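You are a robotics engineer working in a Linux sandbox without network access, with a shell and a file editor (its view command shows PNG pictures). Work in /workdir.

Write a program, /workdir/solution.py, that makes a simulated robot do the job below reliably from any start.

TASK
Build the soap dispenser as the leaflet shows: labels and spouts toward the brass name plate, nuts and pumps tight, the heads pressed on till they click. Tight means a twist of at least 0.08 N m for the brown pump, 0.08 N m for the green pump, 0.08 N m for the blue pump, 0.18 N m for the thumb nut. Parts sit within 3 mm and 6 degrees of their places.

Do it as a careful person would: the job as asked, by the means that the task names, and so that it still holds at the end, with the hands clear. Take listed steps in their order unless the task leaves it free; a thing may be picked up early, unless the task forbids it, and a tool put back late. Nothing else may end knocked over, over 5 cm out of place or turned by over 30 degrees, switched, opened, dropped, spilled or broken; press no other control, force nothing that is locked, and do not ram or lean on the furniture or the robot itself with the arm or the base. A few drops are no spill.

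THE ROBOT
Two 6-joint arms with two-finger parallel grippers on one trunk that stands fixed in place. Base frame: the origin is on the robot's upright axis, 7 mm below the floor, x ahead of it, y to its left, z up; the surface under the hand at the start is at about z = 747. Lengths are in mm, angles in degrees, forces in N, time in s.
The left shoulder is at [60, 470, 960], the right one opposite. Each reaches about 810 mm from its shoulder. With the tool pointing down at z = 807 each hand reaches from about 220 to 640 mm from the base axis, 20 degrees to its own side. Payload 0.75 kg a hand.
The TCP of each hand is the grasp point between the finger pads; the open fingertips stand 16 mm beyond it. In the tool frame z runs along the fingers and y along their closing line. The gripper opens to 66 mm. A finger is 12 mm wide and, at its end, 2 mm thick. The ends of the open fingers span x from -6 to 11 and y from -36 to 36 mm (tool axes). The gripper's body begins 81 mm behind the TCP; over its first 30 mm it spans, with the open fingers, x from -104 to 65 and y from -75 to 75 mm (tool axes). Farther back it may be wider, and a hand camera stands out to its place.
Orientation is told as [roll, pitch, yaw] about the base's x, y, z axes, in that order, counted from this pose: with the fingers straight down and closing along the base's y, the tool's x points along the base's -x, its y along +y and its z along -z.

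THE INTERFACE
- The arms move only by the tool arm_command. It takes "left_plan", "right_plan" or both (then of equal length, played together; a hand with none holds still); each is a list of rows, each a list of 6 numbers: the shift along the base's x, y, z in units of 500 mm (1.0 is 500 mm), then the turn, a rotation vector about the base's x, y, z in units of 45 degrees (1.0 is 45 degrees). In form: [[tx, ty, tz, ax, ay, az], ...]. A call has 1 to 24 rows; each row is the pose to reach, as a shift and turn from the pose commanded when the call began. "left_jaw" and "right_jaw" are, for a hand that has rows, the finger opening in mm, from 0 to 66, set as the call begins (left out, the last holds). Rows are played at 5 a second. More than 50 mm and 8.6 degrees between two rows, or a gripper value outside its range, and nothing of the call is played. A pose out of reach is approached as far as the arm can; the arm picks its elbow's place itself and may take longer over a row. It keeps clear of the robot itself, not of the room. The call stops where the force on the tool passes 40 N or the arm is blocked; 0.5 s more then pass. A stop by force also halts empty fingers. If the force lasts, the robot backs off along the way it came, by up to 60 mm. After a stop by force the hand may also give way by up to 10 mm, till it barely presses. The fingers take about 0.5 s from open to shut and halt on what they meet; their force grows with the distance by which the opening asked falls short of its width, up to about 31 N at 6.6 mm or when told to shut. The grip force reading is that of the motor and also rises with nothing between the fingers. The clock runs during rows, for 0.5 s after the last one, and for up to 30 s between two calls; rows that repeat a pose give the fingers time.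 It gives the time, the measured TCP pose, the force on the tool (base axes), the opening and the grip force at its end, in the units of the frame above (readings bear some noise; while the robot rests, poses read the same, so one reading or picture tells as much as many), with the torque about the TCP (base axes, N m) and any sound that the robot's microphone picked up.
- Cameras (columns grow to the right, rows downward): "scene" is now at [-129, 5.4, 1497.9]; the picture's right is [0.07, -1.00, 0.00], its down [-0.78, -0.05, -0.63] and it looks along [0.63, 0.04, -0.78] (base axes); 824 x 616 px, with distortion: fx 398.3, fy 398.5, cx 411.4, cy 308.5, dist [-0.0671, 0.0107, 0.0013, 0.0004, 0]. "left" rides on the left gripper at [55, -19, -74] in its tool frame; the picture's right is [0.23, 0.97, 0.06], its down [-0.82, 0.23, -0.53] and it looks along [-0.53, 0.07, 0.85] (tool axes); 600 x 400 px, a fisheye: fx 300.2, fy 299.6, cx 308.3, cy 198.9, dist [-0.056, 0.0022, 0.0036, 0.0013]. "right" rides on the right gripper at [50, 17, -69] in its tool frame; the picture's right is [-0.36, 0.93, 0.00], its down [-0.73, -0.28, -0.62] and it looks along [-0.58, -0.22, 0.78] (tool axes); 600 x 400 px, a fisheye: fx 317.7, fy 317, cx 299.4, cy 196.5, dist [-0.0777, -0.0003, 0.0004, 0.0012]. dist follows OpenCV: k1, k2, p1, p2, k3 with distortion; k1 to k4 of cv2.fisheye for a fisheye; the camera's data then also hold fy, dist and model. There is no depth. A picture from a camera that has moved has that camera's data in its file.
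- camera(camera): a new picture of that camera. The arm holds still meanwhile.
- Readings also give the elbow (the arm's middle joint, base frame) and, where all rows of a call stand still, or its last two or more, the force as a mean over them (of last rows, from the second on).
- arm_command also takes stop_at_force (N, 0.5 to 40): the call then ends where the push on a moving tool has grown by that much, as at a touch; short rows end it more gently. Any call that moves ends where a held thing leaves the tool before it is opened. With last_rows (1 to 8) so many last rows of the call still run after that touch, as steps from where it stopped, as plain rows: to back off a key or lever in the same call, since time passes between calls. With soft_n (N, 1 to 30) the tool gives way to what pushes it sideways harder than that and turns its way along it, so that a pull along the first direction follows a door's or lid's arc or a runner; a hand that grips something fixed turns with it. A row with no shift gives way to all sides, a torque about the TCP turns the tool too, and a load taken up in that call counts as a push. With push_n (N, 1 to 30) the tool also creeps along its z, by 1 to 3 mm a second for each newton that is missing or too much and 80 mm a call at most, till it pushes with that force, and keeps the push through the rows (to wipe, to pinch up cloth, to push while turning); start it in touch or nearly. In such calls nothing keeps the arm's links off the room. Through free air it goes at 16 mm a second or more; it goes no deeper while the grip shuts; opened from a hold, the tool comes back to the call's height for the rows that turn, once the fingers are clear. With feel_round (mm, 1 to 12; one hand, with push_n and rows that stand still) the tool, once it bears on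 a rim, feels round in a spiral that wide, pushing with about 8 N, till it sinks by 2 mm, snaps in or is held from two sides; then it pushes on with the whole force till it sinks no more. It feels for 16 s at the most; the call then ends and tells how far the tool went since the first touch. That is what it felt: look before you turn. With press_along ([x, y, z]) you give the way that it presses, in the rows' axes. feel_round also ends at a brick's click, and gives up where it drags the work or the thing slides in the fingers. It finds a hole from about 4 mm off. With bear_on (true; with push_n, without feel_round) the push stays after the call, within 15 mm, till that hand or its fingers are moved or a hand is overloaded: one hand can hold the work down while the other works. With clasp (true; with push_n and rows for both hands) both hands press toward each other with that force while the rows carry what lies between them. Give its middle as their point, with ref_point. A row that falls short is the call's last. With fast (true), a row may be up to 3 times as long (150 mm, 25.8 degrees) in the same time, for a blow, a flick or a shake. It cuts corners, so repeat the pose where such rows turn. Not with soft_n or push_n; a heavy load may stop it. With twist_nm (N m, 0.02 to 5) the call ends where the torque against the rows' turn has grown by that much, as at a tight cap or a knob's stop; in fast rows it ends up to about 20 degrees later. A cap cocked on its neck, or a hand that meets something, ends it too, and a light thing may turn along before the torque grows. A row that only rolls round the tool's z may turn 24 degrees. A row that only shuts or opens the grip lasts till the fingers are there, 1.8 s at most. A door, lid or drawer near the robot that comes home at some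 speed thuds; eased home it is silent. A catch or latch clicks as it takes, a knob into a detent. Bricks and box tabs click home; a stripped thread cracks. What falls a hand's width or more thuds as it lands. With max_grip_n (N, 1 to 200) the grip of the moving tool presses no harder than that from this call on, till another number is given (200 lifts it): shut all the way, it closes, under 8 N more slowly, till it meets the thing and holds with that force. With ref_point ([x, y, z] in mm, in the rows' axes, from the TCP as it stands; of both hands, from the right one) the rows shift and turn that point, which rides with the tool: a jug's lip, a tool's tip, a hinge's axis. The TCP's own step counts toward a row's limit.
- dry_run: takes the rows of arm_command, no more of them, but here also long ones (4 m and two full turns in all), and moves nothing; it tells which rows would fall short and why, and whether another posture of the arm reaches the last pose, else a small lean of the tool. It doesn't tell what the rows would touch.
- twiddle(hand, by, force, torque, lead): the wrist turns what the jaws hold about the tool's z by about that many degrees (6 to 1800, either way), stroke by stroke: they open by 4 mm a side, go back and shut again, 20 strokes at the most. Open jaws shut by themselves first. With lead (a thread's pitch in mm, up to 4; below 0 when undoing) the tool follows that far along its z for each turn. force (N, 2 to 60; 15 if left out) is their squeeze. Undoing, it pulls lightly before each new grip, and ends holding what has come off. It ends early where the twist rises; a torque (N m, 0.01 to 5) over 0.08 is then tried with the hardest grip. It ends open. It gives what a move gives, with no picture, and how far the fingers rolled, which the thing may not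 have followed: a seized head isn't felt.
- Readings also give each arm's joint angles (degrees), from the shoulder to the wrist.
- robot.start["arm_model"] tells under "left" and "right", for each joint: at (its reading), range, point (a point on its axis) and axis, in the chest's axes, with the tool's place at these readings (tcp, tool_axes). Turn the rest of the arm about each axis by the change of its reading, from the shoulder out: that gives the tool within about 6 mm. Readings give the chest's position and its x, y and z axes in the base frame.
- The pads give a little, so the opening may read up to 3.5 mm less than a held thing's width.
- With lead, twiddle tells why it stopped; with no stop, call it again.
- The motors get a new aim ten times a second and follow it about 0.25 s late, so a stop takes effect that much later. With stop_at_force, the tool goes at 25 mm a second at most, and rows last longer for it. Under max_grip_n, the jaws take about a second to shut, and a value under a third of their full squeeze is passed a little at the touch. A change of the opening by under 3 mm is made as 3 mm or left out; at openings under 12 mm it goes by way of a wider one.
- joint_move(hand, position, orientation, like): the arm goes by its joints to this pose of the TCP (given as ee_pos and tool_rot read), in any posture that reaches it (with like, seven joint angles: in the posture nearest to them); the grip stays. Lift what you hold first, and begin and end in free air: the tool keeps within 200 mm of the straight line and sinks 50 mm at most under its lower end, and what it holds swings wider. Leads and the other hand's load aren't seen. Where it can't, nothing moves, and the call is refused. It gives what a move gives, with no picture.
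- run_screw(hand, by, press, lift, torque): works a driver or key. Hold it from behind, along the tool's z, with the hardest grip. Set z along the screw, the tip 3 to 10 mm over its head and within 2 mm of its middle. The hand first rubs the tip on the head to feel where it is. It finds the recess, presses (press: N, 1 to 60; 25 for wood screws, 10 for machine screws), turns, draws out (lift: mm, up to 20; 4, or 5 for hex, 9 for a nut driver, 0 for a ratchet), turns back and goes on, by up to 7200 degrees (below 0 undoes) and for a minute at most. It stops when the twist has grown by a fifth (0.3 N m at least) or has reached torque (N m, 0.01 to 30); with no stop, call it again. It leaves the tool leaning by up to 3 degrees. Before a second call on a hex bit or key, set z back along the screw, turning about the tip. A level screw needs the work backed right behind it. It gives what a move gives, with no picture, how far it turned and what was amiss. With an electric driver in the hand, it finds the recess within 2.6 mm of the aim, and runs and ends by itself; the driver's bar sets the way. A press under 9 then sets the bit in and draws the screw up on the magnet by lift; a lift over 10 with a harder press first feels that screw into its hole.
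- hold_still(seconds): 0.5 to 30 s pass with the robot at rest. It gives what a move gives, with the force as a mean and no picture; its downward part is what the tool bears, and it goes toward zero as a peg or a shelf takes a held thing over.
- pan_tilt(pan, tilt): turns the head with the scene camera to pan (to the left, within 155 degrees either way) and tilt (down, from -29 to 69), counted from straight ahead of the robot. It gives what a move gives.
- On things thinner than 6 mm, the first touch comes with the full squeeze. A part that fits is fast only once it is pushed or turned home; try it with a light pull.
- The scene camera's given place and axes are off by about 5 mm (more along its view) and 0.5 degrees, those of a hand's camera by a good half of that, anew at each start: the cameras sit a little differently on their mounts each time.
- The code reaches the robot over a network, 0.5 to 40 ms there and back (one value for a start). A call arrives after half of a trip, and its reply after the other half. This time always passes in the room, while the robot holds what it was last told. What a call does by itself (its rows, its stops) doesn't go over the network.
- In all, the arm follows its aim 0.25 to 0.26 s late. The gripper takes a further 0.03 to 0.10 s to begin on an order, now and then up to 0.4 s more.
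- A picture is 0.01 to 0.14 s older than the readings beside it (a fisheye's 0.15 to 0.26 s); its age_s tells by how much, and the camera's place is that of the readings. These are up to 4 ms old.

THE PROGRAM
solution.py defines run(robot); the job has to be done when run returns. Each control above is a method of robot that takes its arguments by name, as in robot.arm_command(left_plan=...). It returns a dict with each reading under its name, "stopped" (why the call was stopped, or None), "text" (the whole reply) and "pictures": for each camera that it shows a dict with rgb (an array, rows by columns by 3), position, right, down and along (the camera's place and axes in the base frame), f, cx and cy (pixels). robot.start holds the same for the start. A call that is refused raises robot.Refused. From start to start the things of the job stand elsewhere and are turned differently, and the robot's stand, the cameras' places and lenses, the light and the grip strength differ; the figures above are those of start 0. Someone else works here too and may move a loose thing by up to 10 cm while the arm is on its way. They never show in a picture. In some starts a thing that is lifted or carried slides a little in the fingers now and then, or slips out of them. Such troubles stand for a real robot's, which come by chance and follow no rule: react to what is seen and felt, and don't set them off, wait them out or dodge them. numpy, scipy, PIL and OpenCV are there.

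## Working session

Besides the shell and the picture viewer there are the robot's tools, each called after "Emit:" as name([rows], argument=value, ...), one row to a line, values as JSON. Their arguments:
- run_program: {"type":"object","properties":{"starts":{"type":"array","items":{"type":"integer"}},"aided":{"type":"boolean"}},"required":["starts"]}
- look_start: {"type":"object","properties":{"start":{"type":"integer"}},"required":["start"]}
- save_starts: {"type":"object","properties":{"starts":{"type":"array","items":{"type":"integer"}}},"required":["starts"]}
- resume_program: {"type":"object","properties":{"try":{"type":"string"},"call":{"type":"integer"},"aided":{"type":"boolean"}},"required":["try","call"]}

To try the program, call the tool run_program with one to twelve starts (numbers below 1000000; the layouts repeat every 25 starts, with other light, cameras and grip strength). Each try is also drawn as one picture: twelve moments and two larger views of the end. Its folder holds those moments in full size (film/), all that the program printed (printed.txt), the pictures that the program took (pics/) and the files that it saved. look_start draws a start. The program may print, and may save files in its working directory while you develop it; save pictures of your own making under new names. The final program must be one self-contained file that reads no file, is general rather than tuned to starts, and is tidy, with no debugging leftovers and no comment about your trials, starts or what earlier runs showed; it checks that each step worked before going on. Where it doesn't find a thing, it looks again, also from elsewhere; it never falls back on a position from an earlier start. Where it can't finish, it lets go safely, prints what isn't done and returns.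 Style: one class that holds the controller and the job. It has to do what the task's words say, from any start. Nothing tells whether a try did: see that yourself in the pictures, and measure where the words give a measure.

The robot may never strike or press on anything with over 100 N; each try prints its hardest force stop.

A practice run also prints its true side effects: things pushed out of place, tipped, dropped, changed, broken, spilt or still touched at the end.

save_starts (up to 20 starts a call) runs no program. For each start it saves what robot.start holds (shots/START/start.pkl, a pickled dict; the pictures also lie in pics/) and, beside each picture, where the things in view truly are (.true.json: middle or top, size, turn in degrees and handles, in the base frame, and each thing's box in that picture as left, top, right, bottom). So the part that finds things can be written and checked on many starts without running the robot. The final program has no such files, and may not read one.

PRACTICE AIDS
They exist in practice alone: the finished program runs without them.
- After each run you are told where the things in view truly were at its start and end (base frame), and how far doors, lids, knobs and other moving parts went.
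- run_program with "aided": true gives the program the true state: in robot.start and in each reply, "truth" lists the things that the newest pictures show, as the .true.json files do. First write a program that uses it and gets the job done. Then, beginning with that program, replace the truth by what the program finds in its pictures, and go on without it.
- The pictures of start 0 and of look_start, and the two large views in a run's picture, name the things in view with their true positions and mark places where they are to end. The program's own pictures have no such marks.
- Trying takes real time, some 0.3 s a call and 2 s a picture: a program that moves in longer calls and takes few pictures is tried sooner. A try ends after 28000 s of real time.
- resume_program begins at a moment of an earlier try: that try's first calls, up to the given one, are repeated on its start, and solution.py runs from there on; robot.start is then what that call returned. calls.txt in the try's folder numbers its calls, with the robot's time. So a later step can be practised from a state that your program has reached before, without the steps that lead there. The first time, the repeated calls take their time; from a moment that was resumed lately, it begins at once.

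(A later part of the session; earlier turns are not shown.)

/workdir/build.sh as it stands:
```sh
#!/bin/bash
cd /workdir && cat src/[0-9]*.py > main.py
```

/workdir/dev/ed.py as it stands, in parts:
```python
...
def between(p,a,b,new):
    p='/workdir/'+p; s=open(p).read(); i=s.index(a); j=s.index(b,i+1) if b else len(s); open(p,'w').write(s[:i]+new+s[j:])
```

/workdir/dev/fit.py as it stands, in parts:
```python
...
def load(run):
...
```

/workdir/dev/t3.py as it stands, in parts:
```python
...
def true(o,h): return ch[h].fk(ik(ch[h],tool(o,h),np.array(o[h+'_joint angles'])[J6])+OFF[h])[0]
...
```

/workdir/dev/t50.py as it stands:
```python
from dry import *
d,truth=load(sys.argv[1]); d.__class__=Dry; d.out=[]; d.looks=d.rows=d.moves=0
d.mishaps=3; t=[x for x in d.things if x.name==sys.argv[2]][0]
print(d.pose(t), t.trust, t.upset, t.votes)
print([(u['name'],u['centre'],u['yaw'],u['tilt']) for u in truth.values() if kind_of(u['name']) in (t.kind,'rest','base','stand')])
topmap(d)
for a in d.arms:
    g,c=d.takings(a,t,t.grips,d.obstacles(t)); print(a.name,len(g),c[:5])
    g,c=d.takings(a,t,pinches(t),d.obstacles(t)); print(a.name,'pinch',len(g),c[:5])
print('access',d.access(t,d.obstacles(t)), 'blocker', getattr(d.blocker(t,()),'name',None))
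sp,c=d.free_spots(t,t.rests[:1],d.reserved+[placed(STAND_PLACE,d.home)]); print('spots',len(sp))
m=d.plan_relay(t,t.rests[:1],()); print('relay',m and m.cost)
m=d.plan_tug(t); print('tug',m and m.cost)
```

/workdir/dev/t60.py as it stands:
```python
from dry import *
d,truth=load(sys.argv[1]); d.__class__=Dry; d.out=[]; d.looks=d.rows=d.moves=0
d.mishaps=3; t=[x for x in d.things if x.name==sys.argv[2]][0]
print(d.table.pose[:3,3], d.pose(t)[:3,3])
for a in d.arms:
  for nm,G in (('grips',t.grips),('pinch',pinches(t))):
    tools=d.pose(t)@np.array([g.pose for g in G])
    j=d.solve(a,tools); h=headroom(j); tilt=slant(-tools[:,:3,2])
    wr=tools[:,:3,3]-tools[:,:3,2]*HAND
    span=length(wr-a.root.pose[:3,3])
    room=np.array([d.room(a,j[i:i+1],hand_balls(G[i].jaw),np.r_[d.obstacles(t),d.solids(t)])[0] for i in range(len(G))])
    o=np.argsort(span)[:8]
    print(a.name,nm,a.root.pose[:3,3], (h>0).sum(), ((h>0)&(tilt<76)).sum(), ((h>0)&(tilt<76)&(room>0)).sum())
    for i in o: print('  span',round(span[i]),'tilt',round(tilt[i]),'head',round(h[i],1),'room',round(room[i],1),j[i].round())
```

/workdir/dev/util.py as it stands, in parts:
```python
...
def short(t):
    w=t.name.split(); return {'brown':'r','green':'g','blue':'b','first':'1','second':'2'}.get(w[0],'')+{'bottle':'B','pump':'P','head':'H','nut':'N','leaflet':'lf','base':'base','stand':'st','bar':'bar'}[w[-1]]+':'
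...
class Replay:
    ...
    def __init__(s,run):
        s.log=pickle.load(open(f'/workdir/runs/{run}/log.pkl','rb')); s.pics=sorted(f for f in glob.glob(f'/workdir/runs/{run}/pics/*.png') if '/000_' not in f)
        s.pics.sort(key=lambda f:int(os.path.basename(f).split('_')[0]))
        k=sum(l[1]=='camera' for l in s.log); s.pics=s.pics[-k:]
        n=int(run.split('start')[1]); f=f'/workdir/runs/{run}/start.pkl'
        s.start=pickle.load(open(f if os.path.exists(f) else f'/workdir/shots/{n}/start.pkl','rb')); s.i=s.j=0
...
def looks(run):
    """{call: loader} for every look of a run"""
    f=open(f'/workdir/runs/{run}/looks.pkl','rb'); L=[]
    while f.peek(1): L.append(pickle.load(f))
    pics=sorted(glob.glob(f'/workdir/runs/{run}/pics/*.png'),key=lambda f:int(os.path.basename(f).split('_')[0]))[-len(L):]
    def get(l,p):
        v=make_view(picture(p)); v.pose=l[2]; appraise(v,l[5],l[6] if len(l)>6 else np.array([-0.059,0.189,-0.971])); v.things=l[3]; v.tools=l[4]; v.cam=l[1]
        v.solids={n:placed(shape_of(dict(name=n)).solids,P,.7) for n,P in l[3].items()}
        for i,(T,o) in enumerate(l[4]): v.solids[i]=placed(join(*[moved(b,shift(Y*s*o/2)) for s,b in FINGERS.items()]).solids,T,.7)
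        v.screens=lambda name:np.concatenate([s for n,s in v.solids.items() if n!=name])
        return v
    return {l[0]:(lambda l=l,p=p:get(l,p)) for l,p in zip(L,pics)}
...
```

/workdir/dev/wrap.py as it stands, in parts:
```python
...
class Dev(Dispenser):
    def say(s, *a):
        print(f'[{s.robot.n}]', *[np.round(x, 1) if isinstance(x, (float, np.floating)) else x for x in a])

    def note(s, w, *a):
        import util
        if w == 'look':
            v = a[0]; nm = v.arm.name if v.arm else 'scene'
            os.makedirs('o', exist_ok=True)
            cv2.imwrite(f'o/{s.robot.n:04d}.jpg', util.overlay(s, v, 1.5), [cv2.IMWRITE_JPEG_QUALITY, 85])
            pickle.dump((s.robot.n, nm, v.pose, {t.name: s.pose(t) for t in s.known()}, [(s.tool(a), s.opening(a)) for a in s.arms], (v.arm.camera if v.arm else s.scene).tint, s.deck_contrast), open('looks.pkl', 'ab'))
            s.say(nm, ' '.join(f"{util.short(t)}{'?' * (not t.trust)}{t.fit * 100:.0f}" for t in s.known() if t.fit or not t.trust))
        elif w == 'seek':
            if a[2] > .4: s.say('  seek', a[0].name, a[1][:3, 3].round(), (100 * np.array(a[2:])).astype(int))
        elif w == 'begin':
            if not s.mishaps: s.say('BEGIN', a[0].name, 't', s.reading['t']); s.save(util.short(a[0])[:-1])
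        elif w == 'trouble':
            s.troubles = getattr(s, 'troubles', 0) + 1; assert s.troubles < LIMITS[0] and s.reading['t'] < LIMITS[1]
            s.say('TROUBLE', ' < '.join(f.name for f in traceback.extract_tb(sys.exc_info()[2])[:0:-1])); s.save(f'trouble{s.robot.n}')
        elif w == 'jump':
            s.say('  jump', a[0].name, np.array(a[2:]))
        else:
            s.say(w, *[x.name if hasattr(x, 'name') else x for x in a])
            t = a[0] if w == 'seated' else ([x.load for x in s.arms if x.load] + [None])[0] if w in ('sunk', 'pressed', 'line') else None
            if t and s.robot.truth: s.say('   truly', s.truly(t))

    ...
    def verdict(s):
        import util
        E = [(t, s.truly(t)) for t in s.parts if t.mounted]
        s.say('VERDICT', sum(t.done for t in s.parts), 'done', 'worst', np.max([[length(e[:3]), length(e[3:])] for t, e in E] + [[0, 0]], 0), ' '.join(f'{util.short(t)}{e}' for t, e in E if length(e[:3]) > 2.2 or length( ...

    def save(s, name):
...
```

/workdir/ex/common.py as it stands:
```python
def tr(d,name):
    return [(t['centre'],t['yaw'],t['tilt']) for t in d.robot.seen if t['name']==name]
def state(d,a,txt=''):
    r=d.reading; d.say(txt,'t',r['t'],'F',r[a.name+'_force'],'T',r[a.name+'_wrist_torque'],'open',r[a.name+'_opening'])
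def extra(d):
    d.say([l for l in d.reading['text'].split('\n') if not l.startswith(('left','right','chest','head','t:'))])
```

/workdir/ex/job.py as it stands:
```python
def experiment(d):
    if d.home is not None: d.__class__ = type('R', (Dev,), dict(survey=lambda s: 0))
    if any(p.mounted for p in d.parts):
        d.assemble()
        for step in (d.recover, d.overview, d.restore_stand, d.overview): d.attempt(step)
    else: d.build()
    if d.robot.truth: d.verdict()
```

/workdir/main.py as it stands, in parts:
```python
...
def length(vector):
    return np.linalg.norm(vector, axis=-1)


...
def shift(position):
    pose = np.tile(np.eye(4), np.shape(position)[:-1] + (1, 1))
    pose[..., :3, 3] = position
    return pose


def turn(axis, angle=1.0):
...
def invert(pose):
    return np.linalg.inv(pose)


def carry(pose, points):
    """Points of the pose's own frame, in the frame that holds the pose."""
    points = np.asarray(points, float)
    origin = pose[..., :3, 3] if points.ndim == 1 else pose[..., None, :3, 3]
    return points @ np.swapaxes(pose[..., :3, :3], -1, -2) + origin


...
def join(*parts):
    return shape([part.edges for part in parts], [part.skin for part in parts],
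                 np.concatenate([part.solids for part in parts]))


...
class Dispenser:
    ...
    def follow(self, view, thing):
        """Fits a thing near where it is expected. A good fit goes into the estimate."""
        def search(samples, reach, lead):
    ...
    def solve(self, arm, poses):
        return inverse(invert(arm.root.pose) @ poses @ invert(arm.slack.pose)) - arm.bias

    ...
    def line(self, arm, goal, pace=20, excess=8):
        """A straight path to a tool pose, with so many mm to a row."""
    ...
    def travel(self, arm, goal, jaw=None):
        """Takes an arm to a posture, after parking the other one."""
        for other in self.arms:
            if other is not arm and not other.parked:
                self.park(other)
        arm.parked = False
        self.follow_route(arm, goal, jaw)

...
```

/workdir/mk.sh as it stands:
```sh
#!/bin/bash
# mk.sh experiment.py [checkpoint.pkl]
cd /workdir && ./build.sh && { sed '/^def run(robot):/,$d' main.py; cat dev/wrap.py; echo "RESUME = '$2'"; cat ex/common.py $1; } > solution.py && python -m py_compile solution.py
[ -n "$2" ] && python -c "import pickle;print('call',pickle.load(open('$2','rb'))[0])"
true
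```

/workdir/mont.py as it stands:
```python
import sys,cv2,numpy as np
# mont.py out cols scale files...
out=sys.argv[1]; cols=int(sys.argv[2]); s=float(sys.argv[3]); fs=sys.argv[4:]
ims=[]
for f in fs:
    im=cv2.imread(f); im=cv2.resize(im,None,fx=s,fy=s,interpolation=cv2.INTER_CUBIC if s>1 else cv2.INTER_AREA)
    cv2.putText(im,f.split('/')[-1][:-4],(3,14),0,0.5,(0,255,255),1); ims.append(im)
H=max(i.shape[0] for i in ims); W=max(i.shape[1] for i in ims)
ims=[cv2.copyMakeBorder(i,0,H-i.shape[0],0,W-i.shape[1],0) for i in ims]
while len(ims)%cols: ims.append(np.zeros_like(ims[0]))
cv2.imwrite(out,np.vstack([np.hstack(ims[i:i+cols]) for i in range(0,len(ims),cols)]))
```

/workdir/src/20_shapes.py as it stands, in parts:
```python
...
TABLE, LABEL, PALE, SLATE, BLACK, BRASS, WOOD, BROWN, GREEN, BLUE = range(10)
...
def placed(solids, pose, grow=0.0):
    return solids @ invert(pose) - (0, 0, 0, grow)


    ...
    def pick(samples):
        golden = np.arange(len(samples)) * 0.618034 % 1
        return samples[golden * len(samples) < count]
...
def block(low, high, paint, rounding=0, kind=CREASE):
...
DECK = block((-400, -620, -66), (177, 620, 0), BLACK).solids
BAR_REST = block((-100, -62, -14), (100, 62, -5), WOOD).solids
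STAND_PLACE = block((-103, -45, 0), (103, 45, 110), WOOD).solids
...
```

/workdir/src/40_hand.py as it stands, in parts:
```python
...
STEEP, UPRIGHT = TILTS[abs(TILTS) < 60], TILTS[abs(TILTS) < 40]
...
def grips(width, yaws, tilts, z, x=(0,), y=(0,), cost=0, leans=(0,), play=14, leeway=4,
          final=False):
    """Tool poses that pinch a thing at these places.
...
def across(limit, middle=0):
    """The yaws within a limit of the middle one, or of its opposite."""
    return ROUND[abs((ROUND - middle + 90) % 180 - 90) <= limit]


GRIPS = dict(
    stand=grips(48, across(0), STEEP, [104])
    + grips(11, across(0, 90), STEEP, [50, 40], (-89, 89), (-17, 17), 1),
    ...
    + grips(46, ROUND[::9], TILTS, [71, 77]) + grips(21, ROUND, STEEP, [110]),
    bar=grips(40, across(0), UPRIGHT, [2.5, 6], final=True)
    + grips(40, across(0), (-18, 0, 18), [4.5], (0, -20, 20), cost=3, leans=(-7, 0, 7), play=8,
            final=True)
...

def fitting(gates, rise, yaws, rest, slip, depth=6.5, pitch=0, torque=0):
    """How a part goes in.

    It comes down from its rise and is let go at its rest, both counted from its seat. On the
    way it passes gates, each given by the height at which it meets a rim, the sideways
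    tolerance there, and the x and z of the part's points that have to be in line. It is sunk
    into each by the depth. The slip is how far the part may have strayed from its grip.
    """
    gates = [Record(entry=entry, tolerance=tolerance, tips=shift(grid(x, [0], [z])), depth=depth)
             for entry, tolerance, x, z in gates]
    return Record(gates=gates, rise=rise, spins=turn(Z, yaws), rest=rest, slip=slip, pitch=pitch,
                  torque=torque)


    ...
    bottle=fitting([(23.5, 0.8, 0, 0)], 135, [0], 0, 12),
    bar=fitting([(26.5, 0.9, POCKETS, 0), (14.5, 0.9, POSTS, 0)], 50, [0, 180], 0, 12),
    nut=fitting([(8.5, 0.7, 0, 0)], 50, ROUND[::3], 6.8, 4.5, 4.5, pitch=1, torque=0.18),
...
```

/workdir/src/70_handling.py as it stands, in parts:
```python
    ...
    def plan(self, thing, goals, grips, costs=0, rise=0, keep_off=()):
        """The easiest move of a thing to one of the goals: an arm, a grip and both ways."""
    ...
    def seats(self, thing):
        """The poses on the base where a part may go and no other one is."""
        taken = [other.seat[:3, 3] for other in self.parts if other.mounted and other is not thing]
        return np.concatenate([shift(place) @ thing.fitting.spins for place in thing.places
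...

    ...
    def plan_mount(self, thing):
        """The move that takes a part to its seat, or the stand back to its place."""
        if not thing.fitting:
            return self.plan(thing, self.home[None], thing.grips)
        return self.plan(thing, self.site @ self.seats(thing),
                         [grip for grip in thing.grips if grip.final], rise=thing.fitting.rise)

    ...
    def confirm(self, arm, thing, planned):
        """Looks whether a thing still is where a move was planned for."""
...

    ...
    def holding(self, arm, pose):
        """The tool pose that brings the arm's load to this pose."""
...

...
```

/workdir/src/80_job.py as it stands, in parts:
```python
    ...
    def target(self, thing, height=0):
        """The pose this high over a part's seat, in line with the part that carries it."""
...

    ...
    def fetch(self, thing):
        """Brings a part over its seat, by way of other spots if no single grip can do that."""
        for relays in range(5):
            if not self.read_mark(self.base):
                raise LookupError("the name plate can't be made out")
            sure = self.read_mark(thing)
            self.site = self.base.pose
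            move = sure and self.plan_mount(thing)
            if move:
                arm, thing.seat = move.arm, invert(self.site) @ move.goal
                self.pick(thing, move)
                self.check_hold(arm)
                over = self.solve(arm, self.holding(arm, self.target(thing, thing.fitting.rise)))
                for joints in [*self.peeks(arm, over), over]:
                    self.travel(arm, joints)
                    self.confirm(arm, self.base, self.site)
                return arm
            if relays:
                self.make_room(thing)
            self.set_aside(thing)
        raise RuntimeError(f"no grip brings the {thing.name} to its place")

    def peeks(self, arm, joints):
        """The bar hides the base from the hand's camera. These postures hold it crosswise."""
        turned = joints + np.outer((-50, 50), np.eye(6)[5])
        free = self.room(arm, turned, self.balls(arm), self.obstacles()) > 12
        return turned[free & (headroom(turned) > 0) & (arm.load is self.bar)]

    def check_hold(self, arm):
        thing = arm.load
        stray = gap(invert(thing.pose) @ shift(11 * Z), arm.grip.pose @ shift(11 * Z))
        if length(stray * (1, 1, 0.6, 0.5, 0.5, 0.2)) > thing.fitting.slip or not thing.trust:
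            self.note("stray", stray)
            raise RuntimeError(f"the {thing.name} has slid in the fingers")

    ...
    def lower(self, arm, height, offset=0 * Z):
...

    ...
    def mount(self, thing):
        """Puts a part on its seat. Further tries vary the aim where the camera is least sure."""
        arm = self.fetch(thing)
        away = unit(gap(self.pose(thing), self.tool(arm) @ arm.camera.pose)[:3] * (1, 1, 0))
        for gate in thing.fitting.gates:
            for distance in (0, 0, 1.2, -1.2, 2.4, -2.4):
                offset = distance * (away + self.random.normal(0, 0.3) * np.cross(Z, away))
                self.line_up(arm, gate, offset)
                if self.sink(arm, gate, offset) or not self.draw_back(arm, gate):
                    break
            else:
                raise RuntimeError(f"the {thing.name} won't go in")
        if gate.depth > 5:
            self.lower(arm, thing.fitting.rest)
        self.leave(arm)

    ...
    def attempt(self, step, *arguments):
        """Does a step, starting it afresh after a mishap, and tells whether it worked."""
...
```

View /workdir/v/a.png

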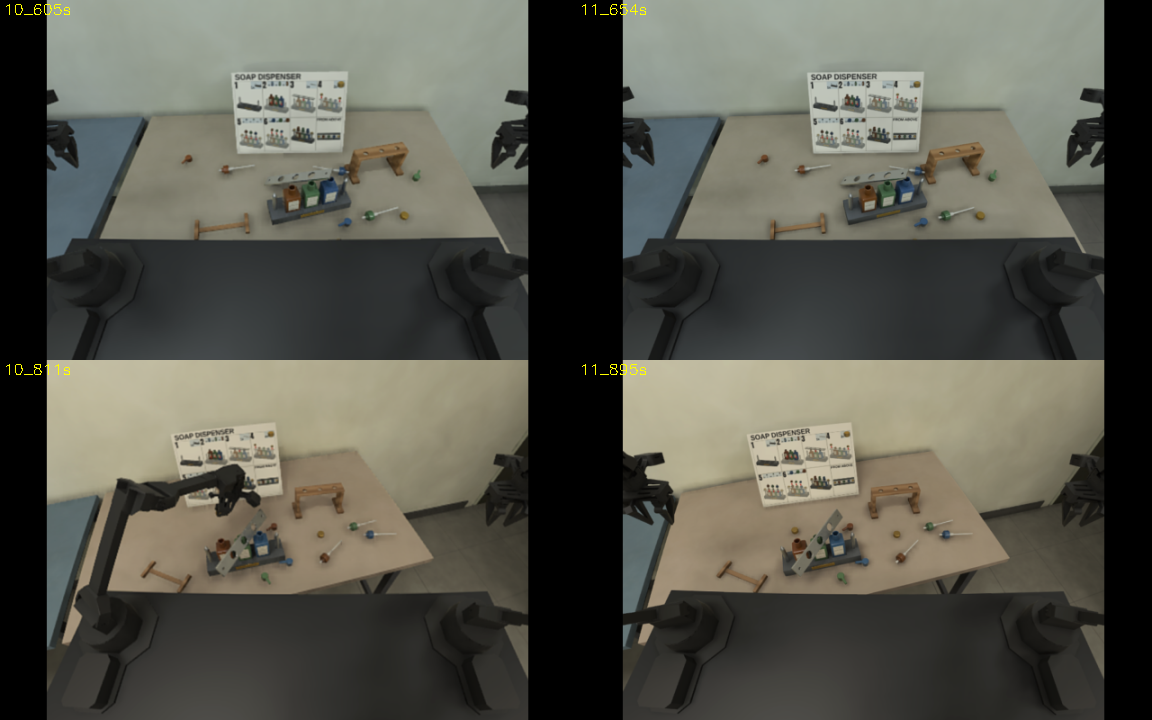

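```bash
cd /workdir/dev; export OMP_NUM_THREADS=1; python t50.py 049_start142/trouble323.pkl 'lock bar'; python t60.py 049_start142/trouble323.pkl 'lock bar' | grep -v span; cd ..; grep -B8 -A1 "seated lock bar" runs/04[47]*/dev.txt | grep -B9 "truly.* 7\.[0-9]* " | grep "seated\|sunk\|truly" | cut -c1-160 | head; ./lg 049_start142 277 323 | cut -c1-140 | grep -v "seek [^l]" | head -70
```

```text
[[  0.05  -0.64   0.76 800.62]
 [  1.     0.09   0.01 456.63]
 [ -0.08   0.76   0.65 764.02]
 [  0.     0.     0.     1.  ]] 0.7070424300147271 2 [0.]
[('dispenser base', [343.0, -78.0, 800.0], -76.0, 0), ('lock bar', [414.0, -35.0, 811.0], -111.0, 32), ('bar rest', [265.0, 205.0, 746.0], -81.0, 0), ('pump stand', [503.0, -335.0, 794.0], -77.0, 0)]
left 0 []
left pinch 0 []
right 0 []
right pinch 0 []
access inf blocker None
spots 166
relay None
tug None
[  0.     0.   735.25] [800.62 456.63 764.02]
left grips [ 53.12 470.37 958.96] 0 0 0
left pinch [ 53.12 470.37 958.96] 0 0 0
right grips [  62.33 -475.59  959.87] 0 0 0
right pinch [  62.33 -475.59  959.87] 0 0 0
runs/044_start77/dev.txt:[298] seated lock bar [ 0.05 -0.04 -0.31 -0.2  -0.02 -0.13] 70 91
runs/044_start77/dev.txt-[298]    truly [ 1.35  0.7  -0.5   0.    0.13]
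runs/044_start78/dev.txt-[228]    truly [-2.37 -0.82 14.49  0.   -0.37]
runs/044_start78/dev.txt-[230] sunk [-0.01 -1.    6.64  0.01  0.25  0.11] [-1.3, 0.0, 1.9]
runs/044_start78/dev.txt-[230]    truly [-1.4  -1.06  7.5   0.   -0.38]
runs/044_start81/dev.txt:[286] seated lock bar [-0.23 -0.03 -0.1   0.03  0.19  0.11] 84 90
runs/044_start81/dev.txt-[286]    truly [ 0.35 -0.13  0.5   0.    0.56]
runs/044_start82/dev.txt-[319]    truly [-0.44 -0.87 13.5   0.    0.49]
runs/044_start82/dev.txt-[321]    truly [ 0.09 -0.04 12.5   0.   -0.48]
runs/044_start82/dev.txt-[323] sunk [-1.59  0.4   6.08 -0.02  0.48  0.17] [14.6, 8.2, -3.6]
[277] arm_command stopped: stopped in row 3 (left hand): the held thing left the tool
Trouble: the left arm was stopped: stopped in row 3 (left hand): the held thing left the tool
[277] TROUBLE swing < follow_route < travel < fetch < mount < install
[277] checkpoint trouble277
[280] left lf:86 base:30 st:39 bar:6 gB:59 bB:29 gP:66 bP:71 gH:71 bH:50 1N:78 2N:65
[282] left lf:86 base:32 st:40 gB:62 bB:29 gP:67 bP:72 gH:72 bH:51 1N:81 2N:65
[284] left lf:84 base:51 st:52 bar:?0 rB:54 gB:62 bB:46 rP:64 bP:53 gH:71 bH:65 2N:56
[286] left lf:88 base:54 st:58 bar:?0 rB:50 gB:71 bB:33 rP:85 gP:65 bP:54 gH:72 bH:72 1N:75
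[289] left lf:81 base:55 st:48 bar:?0 rB:54 gB:63 bB:51 rP:67 bP:38 rH:66 2N:64
[291] left lf:87 base:37 st:62 bar:?0 rB:60 gB:54 bB:30 rP:74 gP:64 bP:71 gH:71 bH:70 1N:79
[293] seek lock bar [430. -22. 750.] [43 76 43 4 0]
[293] left base:50 st:55 bar:?9 rB:56 gB:52 bB:32 gP:69 bH:60 2N:73
[295] seek lock bar [ 464. -100. 736.] [40 50 40 0 0]
[295] seek lock bar [ 329. -432. 750.] [62 10 24 0 0]
[295] left lf:75 base:48 bar:?9 rB:52 gB:44 bB:81 gP:60 bH:62
[298] seek lock bar [ 895. -551. 735.] [41 99 41 0 0]
[298] seek lock bar [ 902. -430. 735.] [40 99 40 0 0]
[298] scene lf:86 base:68 st:63 bar:?8 rB:69 gB:73 bB:64 rP:65 gP:74 bP:55 rH:71 gH:74 bH:72 1N:85
[302] seek lock bar [423. -44. 749.] [45 74 45 13 0]
[302] seek lock bar [457. 76. 735.] [42 63 42 0 0]
[302] left lf:90 base:42 st:68 bar:?41 rB:56 bB:17 rP:87 gP:85 bP:74 1N:70
[305] seek lock bar [433. -58. 822.] [42 96 38 0 44]
[305] left base:54 st:40 bar:?13 rB:60 gB:62 bB:41 rP:69 gP:64 bP:38 gH:36 bH:63 1N:73
[309] right lf:88 base:58 st:53 bar:?0 rB:55 gB:64 bB:53 gP:63 bP:48 bH:63 2N:63
[312] seek lock bar [ 785. -533. 821.] [43 99 39 0 44]
[312] right lf:87 st:44 bar:?0 gH:53 1N:73
[315] left bar:?0 rP:55 rH:61
[317] seek lock bar [769. 321. 803.] [48 99 36 0 38]
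[317] seek lock bar [812. 467. 762.] [64 99 58 0 38]
[317] seek lock bar [ 850. -603. 759.] [51 99 46 0 37]
[317] seek lock bar [841. 624. 747.] [53 99 47 0 24]
[317] scene lf:84 base:68 st:63 bar:65 rB:72 gB:74 bB:62 rP:64 gP:74 bP:56 rH:69 gH:74 bH:71 1N:84
[319] left bar:33
[321] seek lock bar [733. 83. 749.] [47 63 39 42 0]
[321] seek lock bar [793. 387. 755.] [42 99 38 0 22]
[321] seek lock bar [794. 479. 755.] [40 99 36 0 25]
[321] left bar:40
[323] seek lock bar [ 894. -554. 735.] [42 99 42 0 0]
[323] seek lock bar [ 892. -433. 735.] [40 99 40 0 0]
[323] seek lock bar [761. 673. 796.] [50 99 37 0 36]
[323] seek lock bar [ 836. -518. 766.] [74 99 66 0 40]
[323] seek lock bar [ 699. -409. 868.] [75 99 67 0 42]
[323] seek lock bar [694. 319. 859.] [46 99 39 0 36]
[323] seek lock bar [ 750. -514. 830.] [72 99 64 0 41]
[323] seek lock bar [763. 471. 797.] [68 99 54 0 39]
[323] scene lf:84 base:68 st:63 bar:71 rB:72 gB:74 bB:63 rP:65 gP:73 bP:57 rH:69 gH:74 bH:71 1N:84
Trouble: the lock bar can't be moved
[323] TROUBLE set_aside < fetch < mount < install
[323] checkpoint trouble323
Trouble: the lock bar can't be moved
[323] TROUBLE set_aside < fetch < mount < install
[323] checkpoint trouble323
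Trouble: the lock bar can't be moved
[323] TROUBLE set_aside < fetch < mount < install
[323] checkpoint trouble323
Trouble: the lock bar can't be moved
[323] TROUBLE set_aside < fetch < mount < install
[323] checkpoint trouble323
Trouble: the lock bar can't be moved
[323] TROUBLE set_aside < fetch < mount < install
[323] checkpoint trouble323
Trouble: the lock bar can't be moved
[323] TROUBLE set_aside < fetch < mount < install
[323] checkpoint trouble323
Trouble: the lock bar can't be moved
[323] TROUBLE set_aside < fetch < mount < install
[323] checkpoint trouble323
Trouble: the lock bar can't be moved
[323] TROUBLE set_aside < fetch < mount < install
[323] checkpoint trouble323
```

```bash
cd /workdir; python - <<'E'
import json,glob,numpy as np
o=[]
for f in glob.glob('shots/*/pics/*scene.true.json'):
    T={t['name']:t for t in json.load(open(f))['things']}
    if 'bar rest' in T and 'lock bar' in T:
        r,b=T['bar rest'],T['lock bar']; a=np.radians(b['yaw']); d=np.subtract(r['centre'],b['centre'])
        o.append((d[0]*np.cos(a)+d[1]*np.sin(a),-d[0]*np.sin(a)+d[1]*np.cos(a),(r['yaw']-b['yaw']+90)%180-90))
print(r,b); o=np.array(o); print(len(o),o.min(0),o.max(0))
E
ls runs/049_start145/pics | sed -n '/_left.png/p' | tr '\n' ' ' | cut -c1-1500 | tail -c 700; python mont.py v/a.png 3 0.65 runs/049_start145/o/0178.jpg runs/049_start145/o/0198.jpg runs/049_start145/o/020[0-9].jpg runs/049_start142/o/027[36].jpg runs/049_start142/o/028[046].jpg
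```

```text
{'name': 'bar rest', 'centre': [324.0, 421.0, 746.0], 'size': [172.0, 70.0, 14.0], 'yaw': -100.0, 'tilt': 0, 'foot_top_z': [739.0, 753.0], 'box': [170, 377, 262, 437]} {'name': 'lock bar', 'centre': [325.0, 423.0, 756.0], 'size': [264.0, 40.0, 6.0], 'yaw': 106.0, 'tilt': 0, 'foot_top_z': [753.0, 759.0], 'box': [137, 386, 282, 420]}
84 [ -5.84587135  -5.4077451  -26.        ] [ 5.90884652  5.         21.        ]
_left.png 235_left.png 237_left.png 240_left.png 242_left.png 244_left.png 246_left.png 252_left.png 255_left.png 258_left.png 260_left.png 262_left.png 268_left.png 273_left.png 280_left.png 282_left.png 284_left.png 289_left.png 293_left.png 303_left.png 306_left.png 309_left.png 315_left.png 318_left.png 321_left.png 324_left.png 329_left.png 332_left.png 334_left.png 338_left.png 344_left.png 346_left.png 356_left.png 360_left.png 391_left.png 394_left.png 405_left.png 407_left.png 409_left.png 414_left.png 416_left.png 424_left.png 429_left.png 436_left.png 438_left.png 440_left.png 447_left.png 449_left.png 457_left.png 460_left.png 464_left.png 468_left.png 470_left.png 472_left.png 
```

View /workdir/v/a.png

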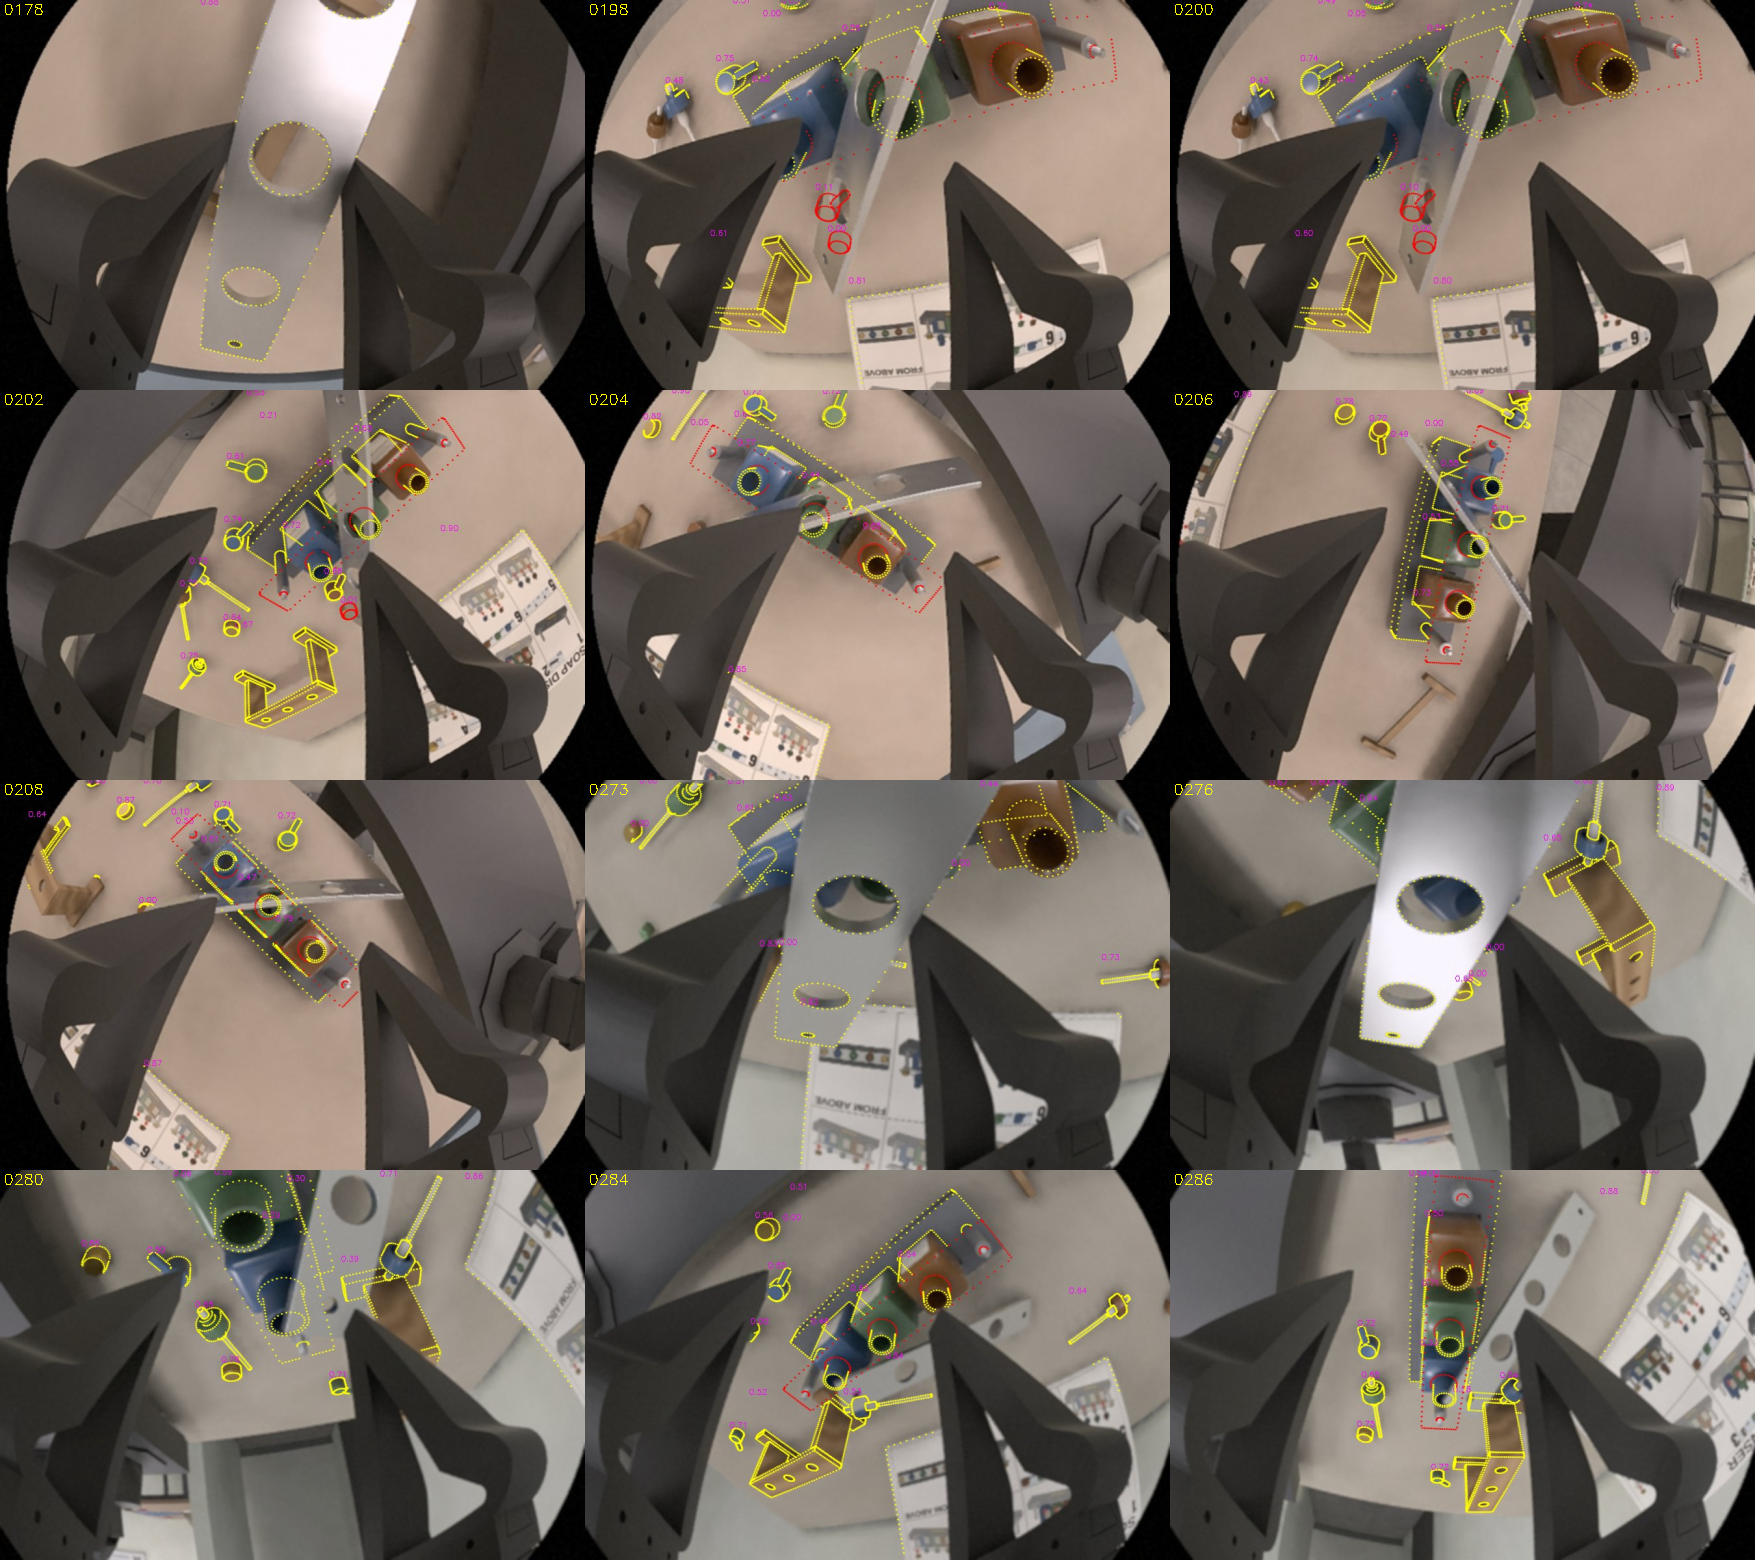

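```bash
cd /workdir; sed -n 1,118p dev/util.py | grep -n "^def " ; grep -n "def looks" -A22 dev/util.py; grep -n "def upgrade" -A14 dev/util.py; cat > dev/t63.py <<'E'
from util import *
for run in sys.argv[1:]:
  O=[]
  for r in sorted(glob.glob(f'/workdir/runs/{run}_*')):
    log={n:o for n,_,_,o in pickle.load(open(r+'/log.pkl','rb'))}; f=open(r+'/looks.pkl','rb'); E=[]; T={}
    while True:
        try: n,nm,vp,P,tools,*_=pickle.load(f)
        except EOFError: break
        now={t['name']:t for t in log[n].get('truth',[])}; T.update(now)
        if 'lock bar' not in P or 'base' not in P or 'lock bar' not in now or nm=='scene': continue
        rel=P['lock bar'][:3,3]-P['base'][:3,3]
        if length(rel[:2])<6 and 134<rel[2]<150:
            tr=np.subtract(T['lock bar']['centre'],T['dispenser base']['centre'])
            tool=tools[nm=='right'][0]; E.append(((tr-rel)*(1,1,0))@tool[:3,:2])
    if E: O.append(np.mean(E[:5],0))
  O=np.array(O); print(run,len(O),'mean',O.mean(0).round(2),'sd',O.std(0).round(2),np.sort(length(O)).round(1))
E
cd dev; python t63.py 043 044 047 049
```

```text
5:def rtool(o,h):
7:def kind_of(n):
10:def colour_of(n): return {'brown':BROWN,'green':GREEN,'blue':BLUE}.get(n.split()[0])
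11:def true_pose(t,yaw=None):
16:def shot_truth(i):
22:def shape_of(t):
26:def paintmap(v):
28:def overlay(d,v,S=1.5,gamma=.75):
37:def compare(d,truth,shiftz=True):
51:def short(t):
53:def upgrade(d):
67:def load(path):
71:def topmap(d,path='/workdir/v/a.png',extra=(),S=.8):
82:def picture(f):
98:def replay(run,cls=Dispenser,d=None,upto=1e9):
107:def looks(run):
107:def looks(run):
108-    """{call: loader} for every look of a run"""
109-    f=open(f'/workdir/runs/{run}/looks.pkl','rb'); L=[]
110-    while f.peek(1): L.append(pickle.load(f))
111-    pics=sorted(glob.glob(f'/workdir/runs/{run}/pics/*.png'),key=lambda f:int(os.path.basename(f).split('_')[0]))[-len(L):]
112-    def get(l,p):
113-        v=make_view(picture(p)); v.pose=l[2]; appraise(v,l[5],l[6] if len(l)>6 else np.array([-0.059,0.189,-0.971])); v.things=l[3]; v.tools=l[4]; v.cam=l[1]
114-        v.solids={n:placed(shape_of(dict(name=n)).solids,P,.7) for n,P in l[3].items()}
115-        for i,(T,o) in enumerate(l[4]): v.solids[i]=placed(join(*[moved(b,shift(Y*s*o/2)) for s,b in FINGERS.items()]).solids,T,.7)
116-        v.screens=lambda name:np.concatenate([s for n,s in v.solids.items() if n!=name])
117-        return v
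118-    return {l[0]:(lambda l=l,p=p:get(l,p)) for l,p in zip(L,pics)}
119-def surveyed(i):
120-    d,truth=load(sorted(glob.glob(f'/workdir/runs/*_start{i}/survey.pkl'))[-1])
121-    for t in d.things: t.trust=.7
122-    for a in d.arms: vars(a).setdefault('stiction',np.ones(6))
123-    return d
53:def upgrade(d):
54-    new=Dispenser(Record(start=pickle.load(open('/workdir/shots/0/start.pkl','rb'))))
55-    for a,b in zip(d.frames+d.arms,new.frames+new.arms):
56-        for k,v in vars(b).items():
57-            if k not in vars(a) or k in('grips','shape','fitting','places','rests','twins'): setattr(a,k,v)
58-        if hasattr(a,'votes') and len(a.votes)!=len(a.twins): a.votes=b.votes
59-    for k,v in vars(new).items(): vars(d).setdefault(k,v)
60-    if d.deck_contrast is None: d.deck_contrast=np.array([-0.059,0.189,-0.971])
61-    d.parts=d.bottles+[d.bar]+d.nuts+d.pumps+d.heads
62-    for b,p,h in zip(d.bottles,d.pumps,d.heads): p.support,h.support=b,p
63-    if d.home is None and d.ceiling==70:
64-        d.home=d.stand.pose; d.bar_rest=[placed(BAR_REST,d.bar.pose)]
65-        for t in d.things: t.trust=t.trust or .7
66-    if len(d.fixtures)>3: d.fixtures,d.bar_rest=d.fixtures[:3],[d.fixtures[3:]]
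67-def load(path):
043 11 mean [ 0.25 -0.36] sd [0.54 0.7 ] [0.4 0.4 0.4 0.4 0.5 0.6 0.7 0.7 0.9 1.3 2.4]
044 12 mean [ 0.2  -0.55] sd [0.62 0.85] [0.2 0.3 0.6 0.6 0.7 0.9 1.1 1.3 1.3 1.4 2.  2.1]
047 12 mean [ 0.09 -0.58] sd [0.62 0.84] [0.3 0.4 0.6 0.7 0.7 0.8 1.  1.2 1.2 1.3 2.2 2.2]
049 10 mean [-0.04 -0.4 ] sd [0.44 0.53] [0.3 0.4 0.6 0.6 0.6 0.7 0.7 0.8 1.  1.5]
```

```bash
cd /workdir; cat > dev/t64.py <<'E'
from util import *
import re
for run in sys.argv[1:]:
  for r in sorted(glob.glob(f'/workdir/runs/{run}_*')):
    f=open(r+'/looks.pkl','rb'); L=[]
    while f.peek(1): L.append(pickle.load(f))
    txt=open(r+'/dev.txt').read(); out=[]
    log=pickle.load(open(r+'/log.pkl','rb'))
    for m in re.finditer(r'\[(\d+)\] gripped (\w+ \w+)',txt):
        n0,name=int(m[1]),m[2]
        if name.startswith('base'): continue
        e=re.search(r'\[(\d+)\] (line|TROUBLE|move|site|BEGIN)',txt[m.end():]); n1=int(e[1])
        opened=[n for n,c,k,o in log if n>n0 and any('jaw' in a for a in k)]; n1=min([n1]+opened[:1])
        S=[l for l in L if l[0]<n0][-1:]+[l for l in L if n0<l[0]<=n1]
        if len(S)<2:
            if e[2]=='TROUBLE': out.append(f'{name.split()[1][:3]}:OUT')
            continue
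        i=int(S[1][1]=='right'); H=[invert(l[4][i][0])@l[3][name] for l in S[1:]]
        pads=np.array([carry(invert(h),(3.5,0,11)) for h in H]); k=name.split()[1]
        z0={'bottle':(71,77,110),'bar':(2.5,6),'nut':(8,11,5),'pump':(9,),'head':(9,10,13),'stand':(104,50,40)}[k]
        z=min(z0,key=lambda z:abs(z-pads[0,2]+1)); d=length((pads-(0,0,z))*((1,1,1) if k not in('stand',) else (0,0,1)))
        if d.max()>4.5 or 'left the tool' in txt[m.end():m.end()+e.end()]: out.append(f"{k[:3]}:{'>'.join(str(int(x)) for x in d)}"+'>OUT'*('left the tool' in txt[m.end():m.end()+e.end()]))
    print(r[-12:],*out)
E
cd dev; python t64.py 043 044 047 049
```

```text
/043_start50 nut:2>2>5
/043_start51
/043_start54 bar:2>5>5
/043_start59 pum:26>26 nut:1>4>4
/043_start62
/043_start63 bot:3>5>5
/043_start64
/043_start65
/043_start68 bot:10>10>10
/043_start69 bar:1>19>19 bar:OUT
/043_start71
/043_start73
/044_start77 hea:6
/044_start78 pum:0>OUT
/044_start80
/044_start81
/044_start82 bar:30>30
/044_start83
/044_start85 bar:30>30
/044_start86 bar:30>30
/044_start91 bot:5>5>5
/044_start92Traceback (most recent call last):
  File "/workdir/dev/t64.py", line 12, in <module>
    e=re.search(r'\[(\d+)\] (line|TROUBLE|move|site|BEGIN)',txt[m.end():]); n1=int(e[1])
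                                                                                   ~^^^
TypeError: 'NoneType' object is not subscriptable
```

```bash
cd /workdir/dev; sed -i "s/; n1=int(e\[1\])/\n        if not e: continue\n        n1=int(e[1])/" t64.py; python t64.py 044 047 049 | tail -27;  grep -c " slid bl\| slid gr\| slid br" ../runs/04[79]*/dev.txt | sed 's/.*start//; s#/dev.txt##' | tr '\n' ' '
```

```text
/044_start92
/044_start96 bot:OUT bar:2>6>6
/044_start97
047_start127
047_start128
047_start129 pum:5>5>5
047_start130 bot:1>4>4 bot:OUT bot:3>3>8 hea:5>5
047_start131 pum:5>5 sta:OUT bot:OUT
047_start132 hea:12>12
047_start133
047_start135 bar:19>19>19>19
047_start136 bar:30>30
047_start137 pum:6>6
047_start138
047_start139 pum:5>5 pum:27>27
049_start140 nut:1>6
049_start141 pum:5>5 bot:5>5 bot:5>5>5
049_start142 bar:0>4>4>OUT
049_start143
049_start144 bot:1>4>4 bar:0>0>OUT bar:OUT
049_start145 bar:2>OUT bar:2>OUT
049_start146 hea:11>11
049_start147 bot:1>11>11
049_start148 bot:2>11>11 bot:0>8>8 pum:4>4
049_start149
049_start150
049_start151
127:3 128:0 129:0 130:8 131:10 132:4 133:0 135:1 136:0 137:1 138:2 139:1 140:4 141:3 142:1 143:1 144:4 145:4 146:7 147:3 148:4 149:3 150:1 151:0 
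```

```bash
cd /workdir; ./e <<'E'
sub('src/20_shapes.py','BAR_REST = block((-100, -62, -14), (100, 62, -5), WOOD).solids','BAR_REST = join(*[block((x, -62, -14), (x + 70, 62, -5), WOOD) for x in (-100, 30)]).solids')
sub('src/40_hand.py','stand=grips(48, across(0), STEEP, [104])','stand=grips(48, across(0), STEEP, [97, 104])')
sub('src/40_hand.py','''    bar=grips(40, across(0), UPRIGHT, [2.5, 6], final=True)
''','''    bar=grips(40, across(0), UPRIGHT, [-4.5], final=True)
    + grips(40, across(0), UPRIGHT, [2.5, 6], cost=1.5, final=True)
''')
sub('src/40_hand.py','''def fitting(gates, rise, yaws, rest, slip, depth=6.5, pitch=0, torque=0):''','''def fitting(gates, rise, yaws, rest, slip, depth=6.5, fall=0, pitch=0, torque=0):''')
sub('src/40_hand.py','''    It comes down from its rise and is let go at its rest, both counted from its seat. On the
    way it passes gates, each given by the height at which it meets a rim, the sideways
    tolerance there, and the x and z of the part's points that have to be in line. It is sunk
    into each by the depth. The slip is how far the part may have strayed from its grip.''','''    It comes down from its rise to its rest, both counted from its seat; the fall is the last
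    stretch, where the fingers can't follow. On the way it passes gates, each given by the height
    at which it meets a rim, the sideways tolerance there, and the x and z of the part's points
    that have to be in line. It is sunk into each by the depth. The slip is how far the part may
    have strayed from its grip.''')
sub('src/40_hand.py','''    return Record(gates=gates, rise=rise, spins=turn(Z, yaws), rest=rest, slip=slip, pitch=pitch,
                  torque=torque)''','''    return Record(gates=gates, rise=rise, spins=turn(Z, yaws), rest=rest, slip=slip, fall=fall,
                  pitch=pitch, torque=torque)''')
sub('src/40_hand.py','50, [0, 180], 0, 12),','50, [0, 180], 0, 12, fall=8),')
sub('src/70_handling.py','return self.plan(thing, self.site @ self.seats(thing),','return self.plan(thing, self.site @ shift(Z * thing.fitting.fall) @ self.seats(thing),')
between('src/80_job.py','''                arm, thing.seat = move.arm''','''            if relays:''','''                arm = move.arm
                thing.seat = shift(-Z * thing.fitting.fall) @ invert(self.site) @ move.goal
                self.pick(thing, move)
                self.check_hold(arm)
                above = self.holding(arm, self.target(thing, thing.fitting.rise))
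                self.travel(arm, self.solve(arm, above))
                self.confirm(arm, self.base, self.site)
                return arm
''')
between('src/80_job.py','    def peeks(','    def check_hold','')
sub('src/80_job.py','''        if gate.depth > 5:
            self.lower(arm, thing.fitting.rest)''','''        if thing.kind in ("bottle", "pump"):
            self.lower(arm, thing.fitting.rest)''')
sub('dev/util.py',"    if len(d.fixtures)>3:","""    if d.bar_rest and len(d.bar_rest[0])==1:
        s=d.bar_rest[0][0]; P=np.eye(4); P[:3,:3]=s[3:6,:3].T; P[:3,3]=P[:3,:3]@(-s[3:6,3]-(100,62,-5)); d.bar_rest=[placed(BAR_REST,P)]
    if len(d.fixtures)>3:""")
open('ex/one.py','w').write('''def experiment(d):
    p=d.current if not d.current.done else [p for p in d.parts if not p.done][0]
    d.attempt(d.install,p); d.attempt(d.recover); d.verdict()
''')
E
./mk.sh ex/one.py /workdir/runs/049_start145/bar.pkl
```

```text
call 421
```

```bash
cd /workdir; ./e <<'E'
sub('dev/wrap.py',"if not s.mishaps: s.say('BEGIN', a[0].name, 't', s.reading['t']); s.save(util.short(a[0])[:-1])","nm = util.short(a[0])[:-1]\n            if not s.mishaps: s.say('BEGIN', a[0].name, 't', s.reading['t']); s.save(nm + 'x' * os.path.exists(nm + '.pkl'))")
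E
./mk.sh ex/one.py /workdir/runs/049_start144/bar.pkl
```

```text
call 282
```

Emit:
resume_program(try="049_start144", call=282, aided=true)

```text
start 144: the program ran to its end; ended at 521 s after 40 calls; force stops 0; side effects: none; picture: runs/050_start144/film.png
truly, at the start (base frame, mm): dispenser base middle [448.0, -1.0, 795.0], turned -13.0 degrees; brown bottle middle [331.0, 215.0, 795.0], turned 179.0 degrees; green bottle middle [395.0, 99.0, 795.0], turned 96.0 degrees; blue bottle middle [624.0, 392.0, 795.0], turned -64.0 degrees; lock bar middle [446.0, 333.0, 751.0], turned 90.0 degrees; brown pump middle [597.0, -376.0, 750.0], turned 16.0 degrees; brown pump head middle [287.0, -383.0, 744.0], turned 41.0 degrees; green pump middle [495.0, -301.0, 750.0], turned -179.0 degrees; green pump head middle [613.0, 67.0, 744.0], turned -69.0 degrees; blue pump middle [306.0, -214.0, 750.0], turned 76.0 degrees; blue pump head middle [462.0, 151.0, 744.0], turned -93.0 degrees; thumb nut middle [398.0, -235.0, 742.0], turned 106.0 degrees; thumb nut middle [355.0, -131.0, 742.0], turned 47.0 degrees; pump stand middle [539.0, -256.0, 789.0], turned -81.0 degrees; bar rest middle [441.0, 332.0, 741.0], turned -92.0 degrees
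truly, at the end (base frame, mm): dispenser base middle [341.0, -2.0, 795.0], turned -48.0 degrees; brown bottle middle [300.0, 43.0, 807.0], turned -47.0 degrees; green bottle middle [341.0, -2.0, 807.0], turned -48.0 degrees; blue bottle middle [383.0, -49.0, 807.0], turned -48.0 degrees; lock bar middle [341.0, -2.0, 844.0], turned -48.0 degrees; brown pump middle [427.0, -405.0, 749.0], turned 36.0 degrees; brown pump head middle [287.0, -383.0, 744.0], turned 41.0 degrees; green pump middle [401.0, -316.0, 750.0], turned -128.0 degrees; green pump head middle [613.0, 67.0, 744.0], turned -69.0 degrees; blue pump middle [306.0, -214.0, 750.0], turned 76.0 degrees; blue pump head middle [462.0, 151.0, 744.0], turned -93.0 degrees; thumb nut middle [398.0, -235.0, 742.0], turned 106.0 degrees; thumb nut middle [355.0, -131.0, 742.0], turned 47.0 degrees; pump stand middle [545.0, -255.0, 789.0], turned -81.0 degrees; bar rest middle [441.0, 332.0, 741.0], turned -92.0 degrees; leaflet middle [794.0, 12.0, 867.0], turned -100.0 degrees
```

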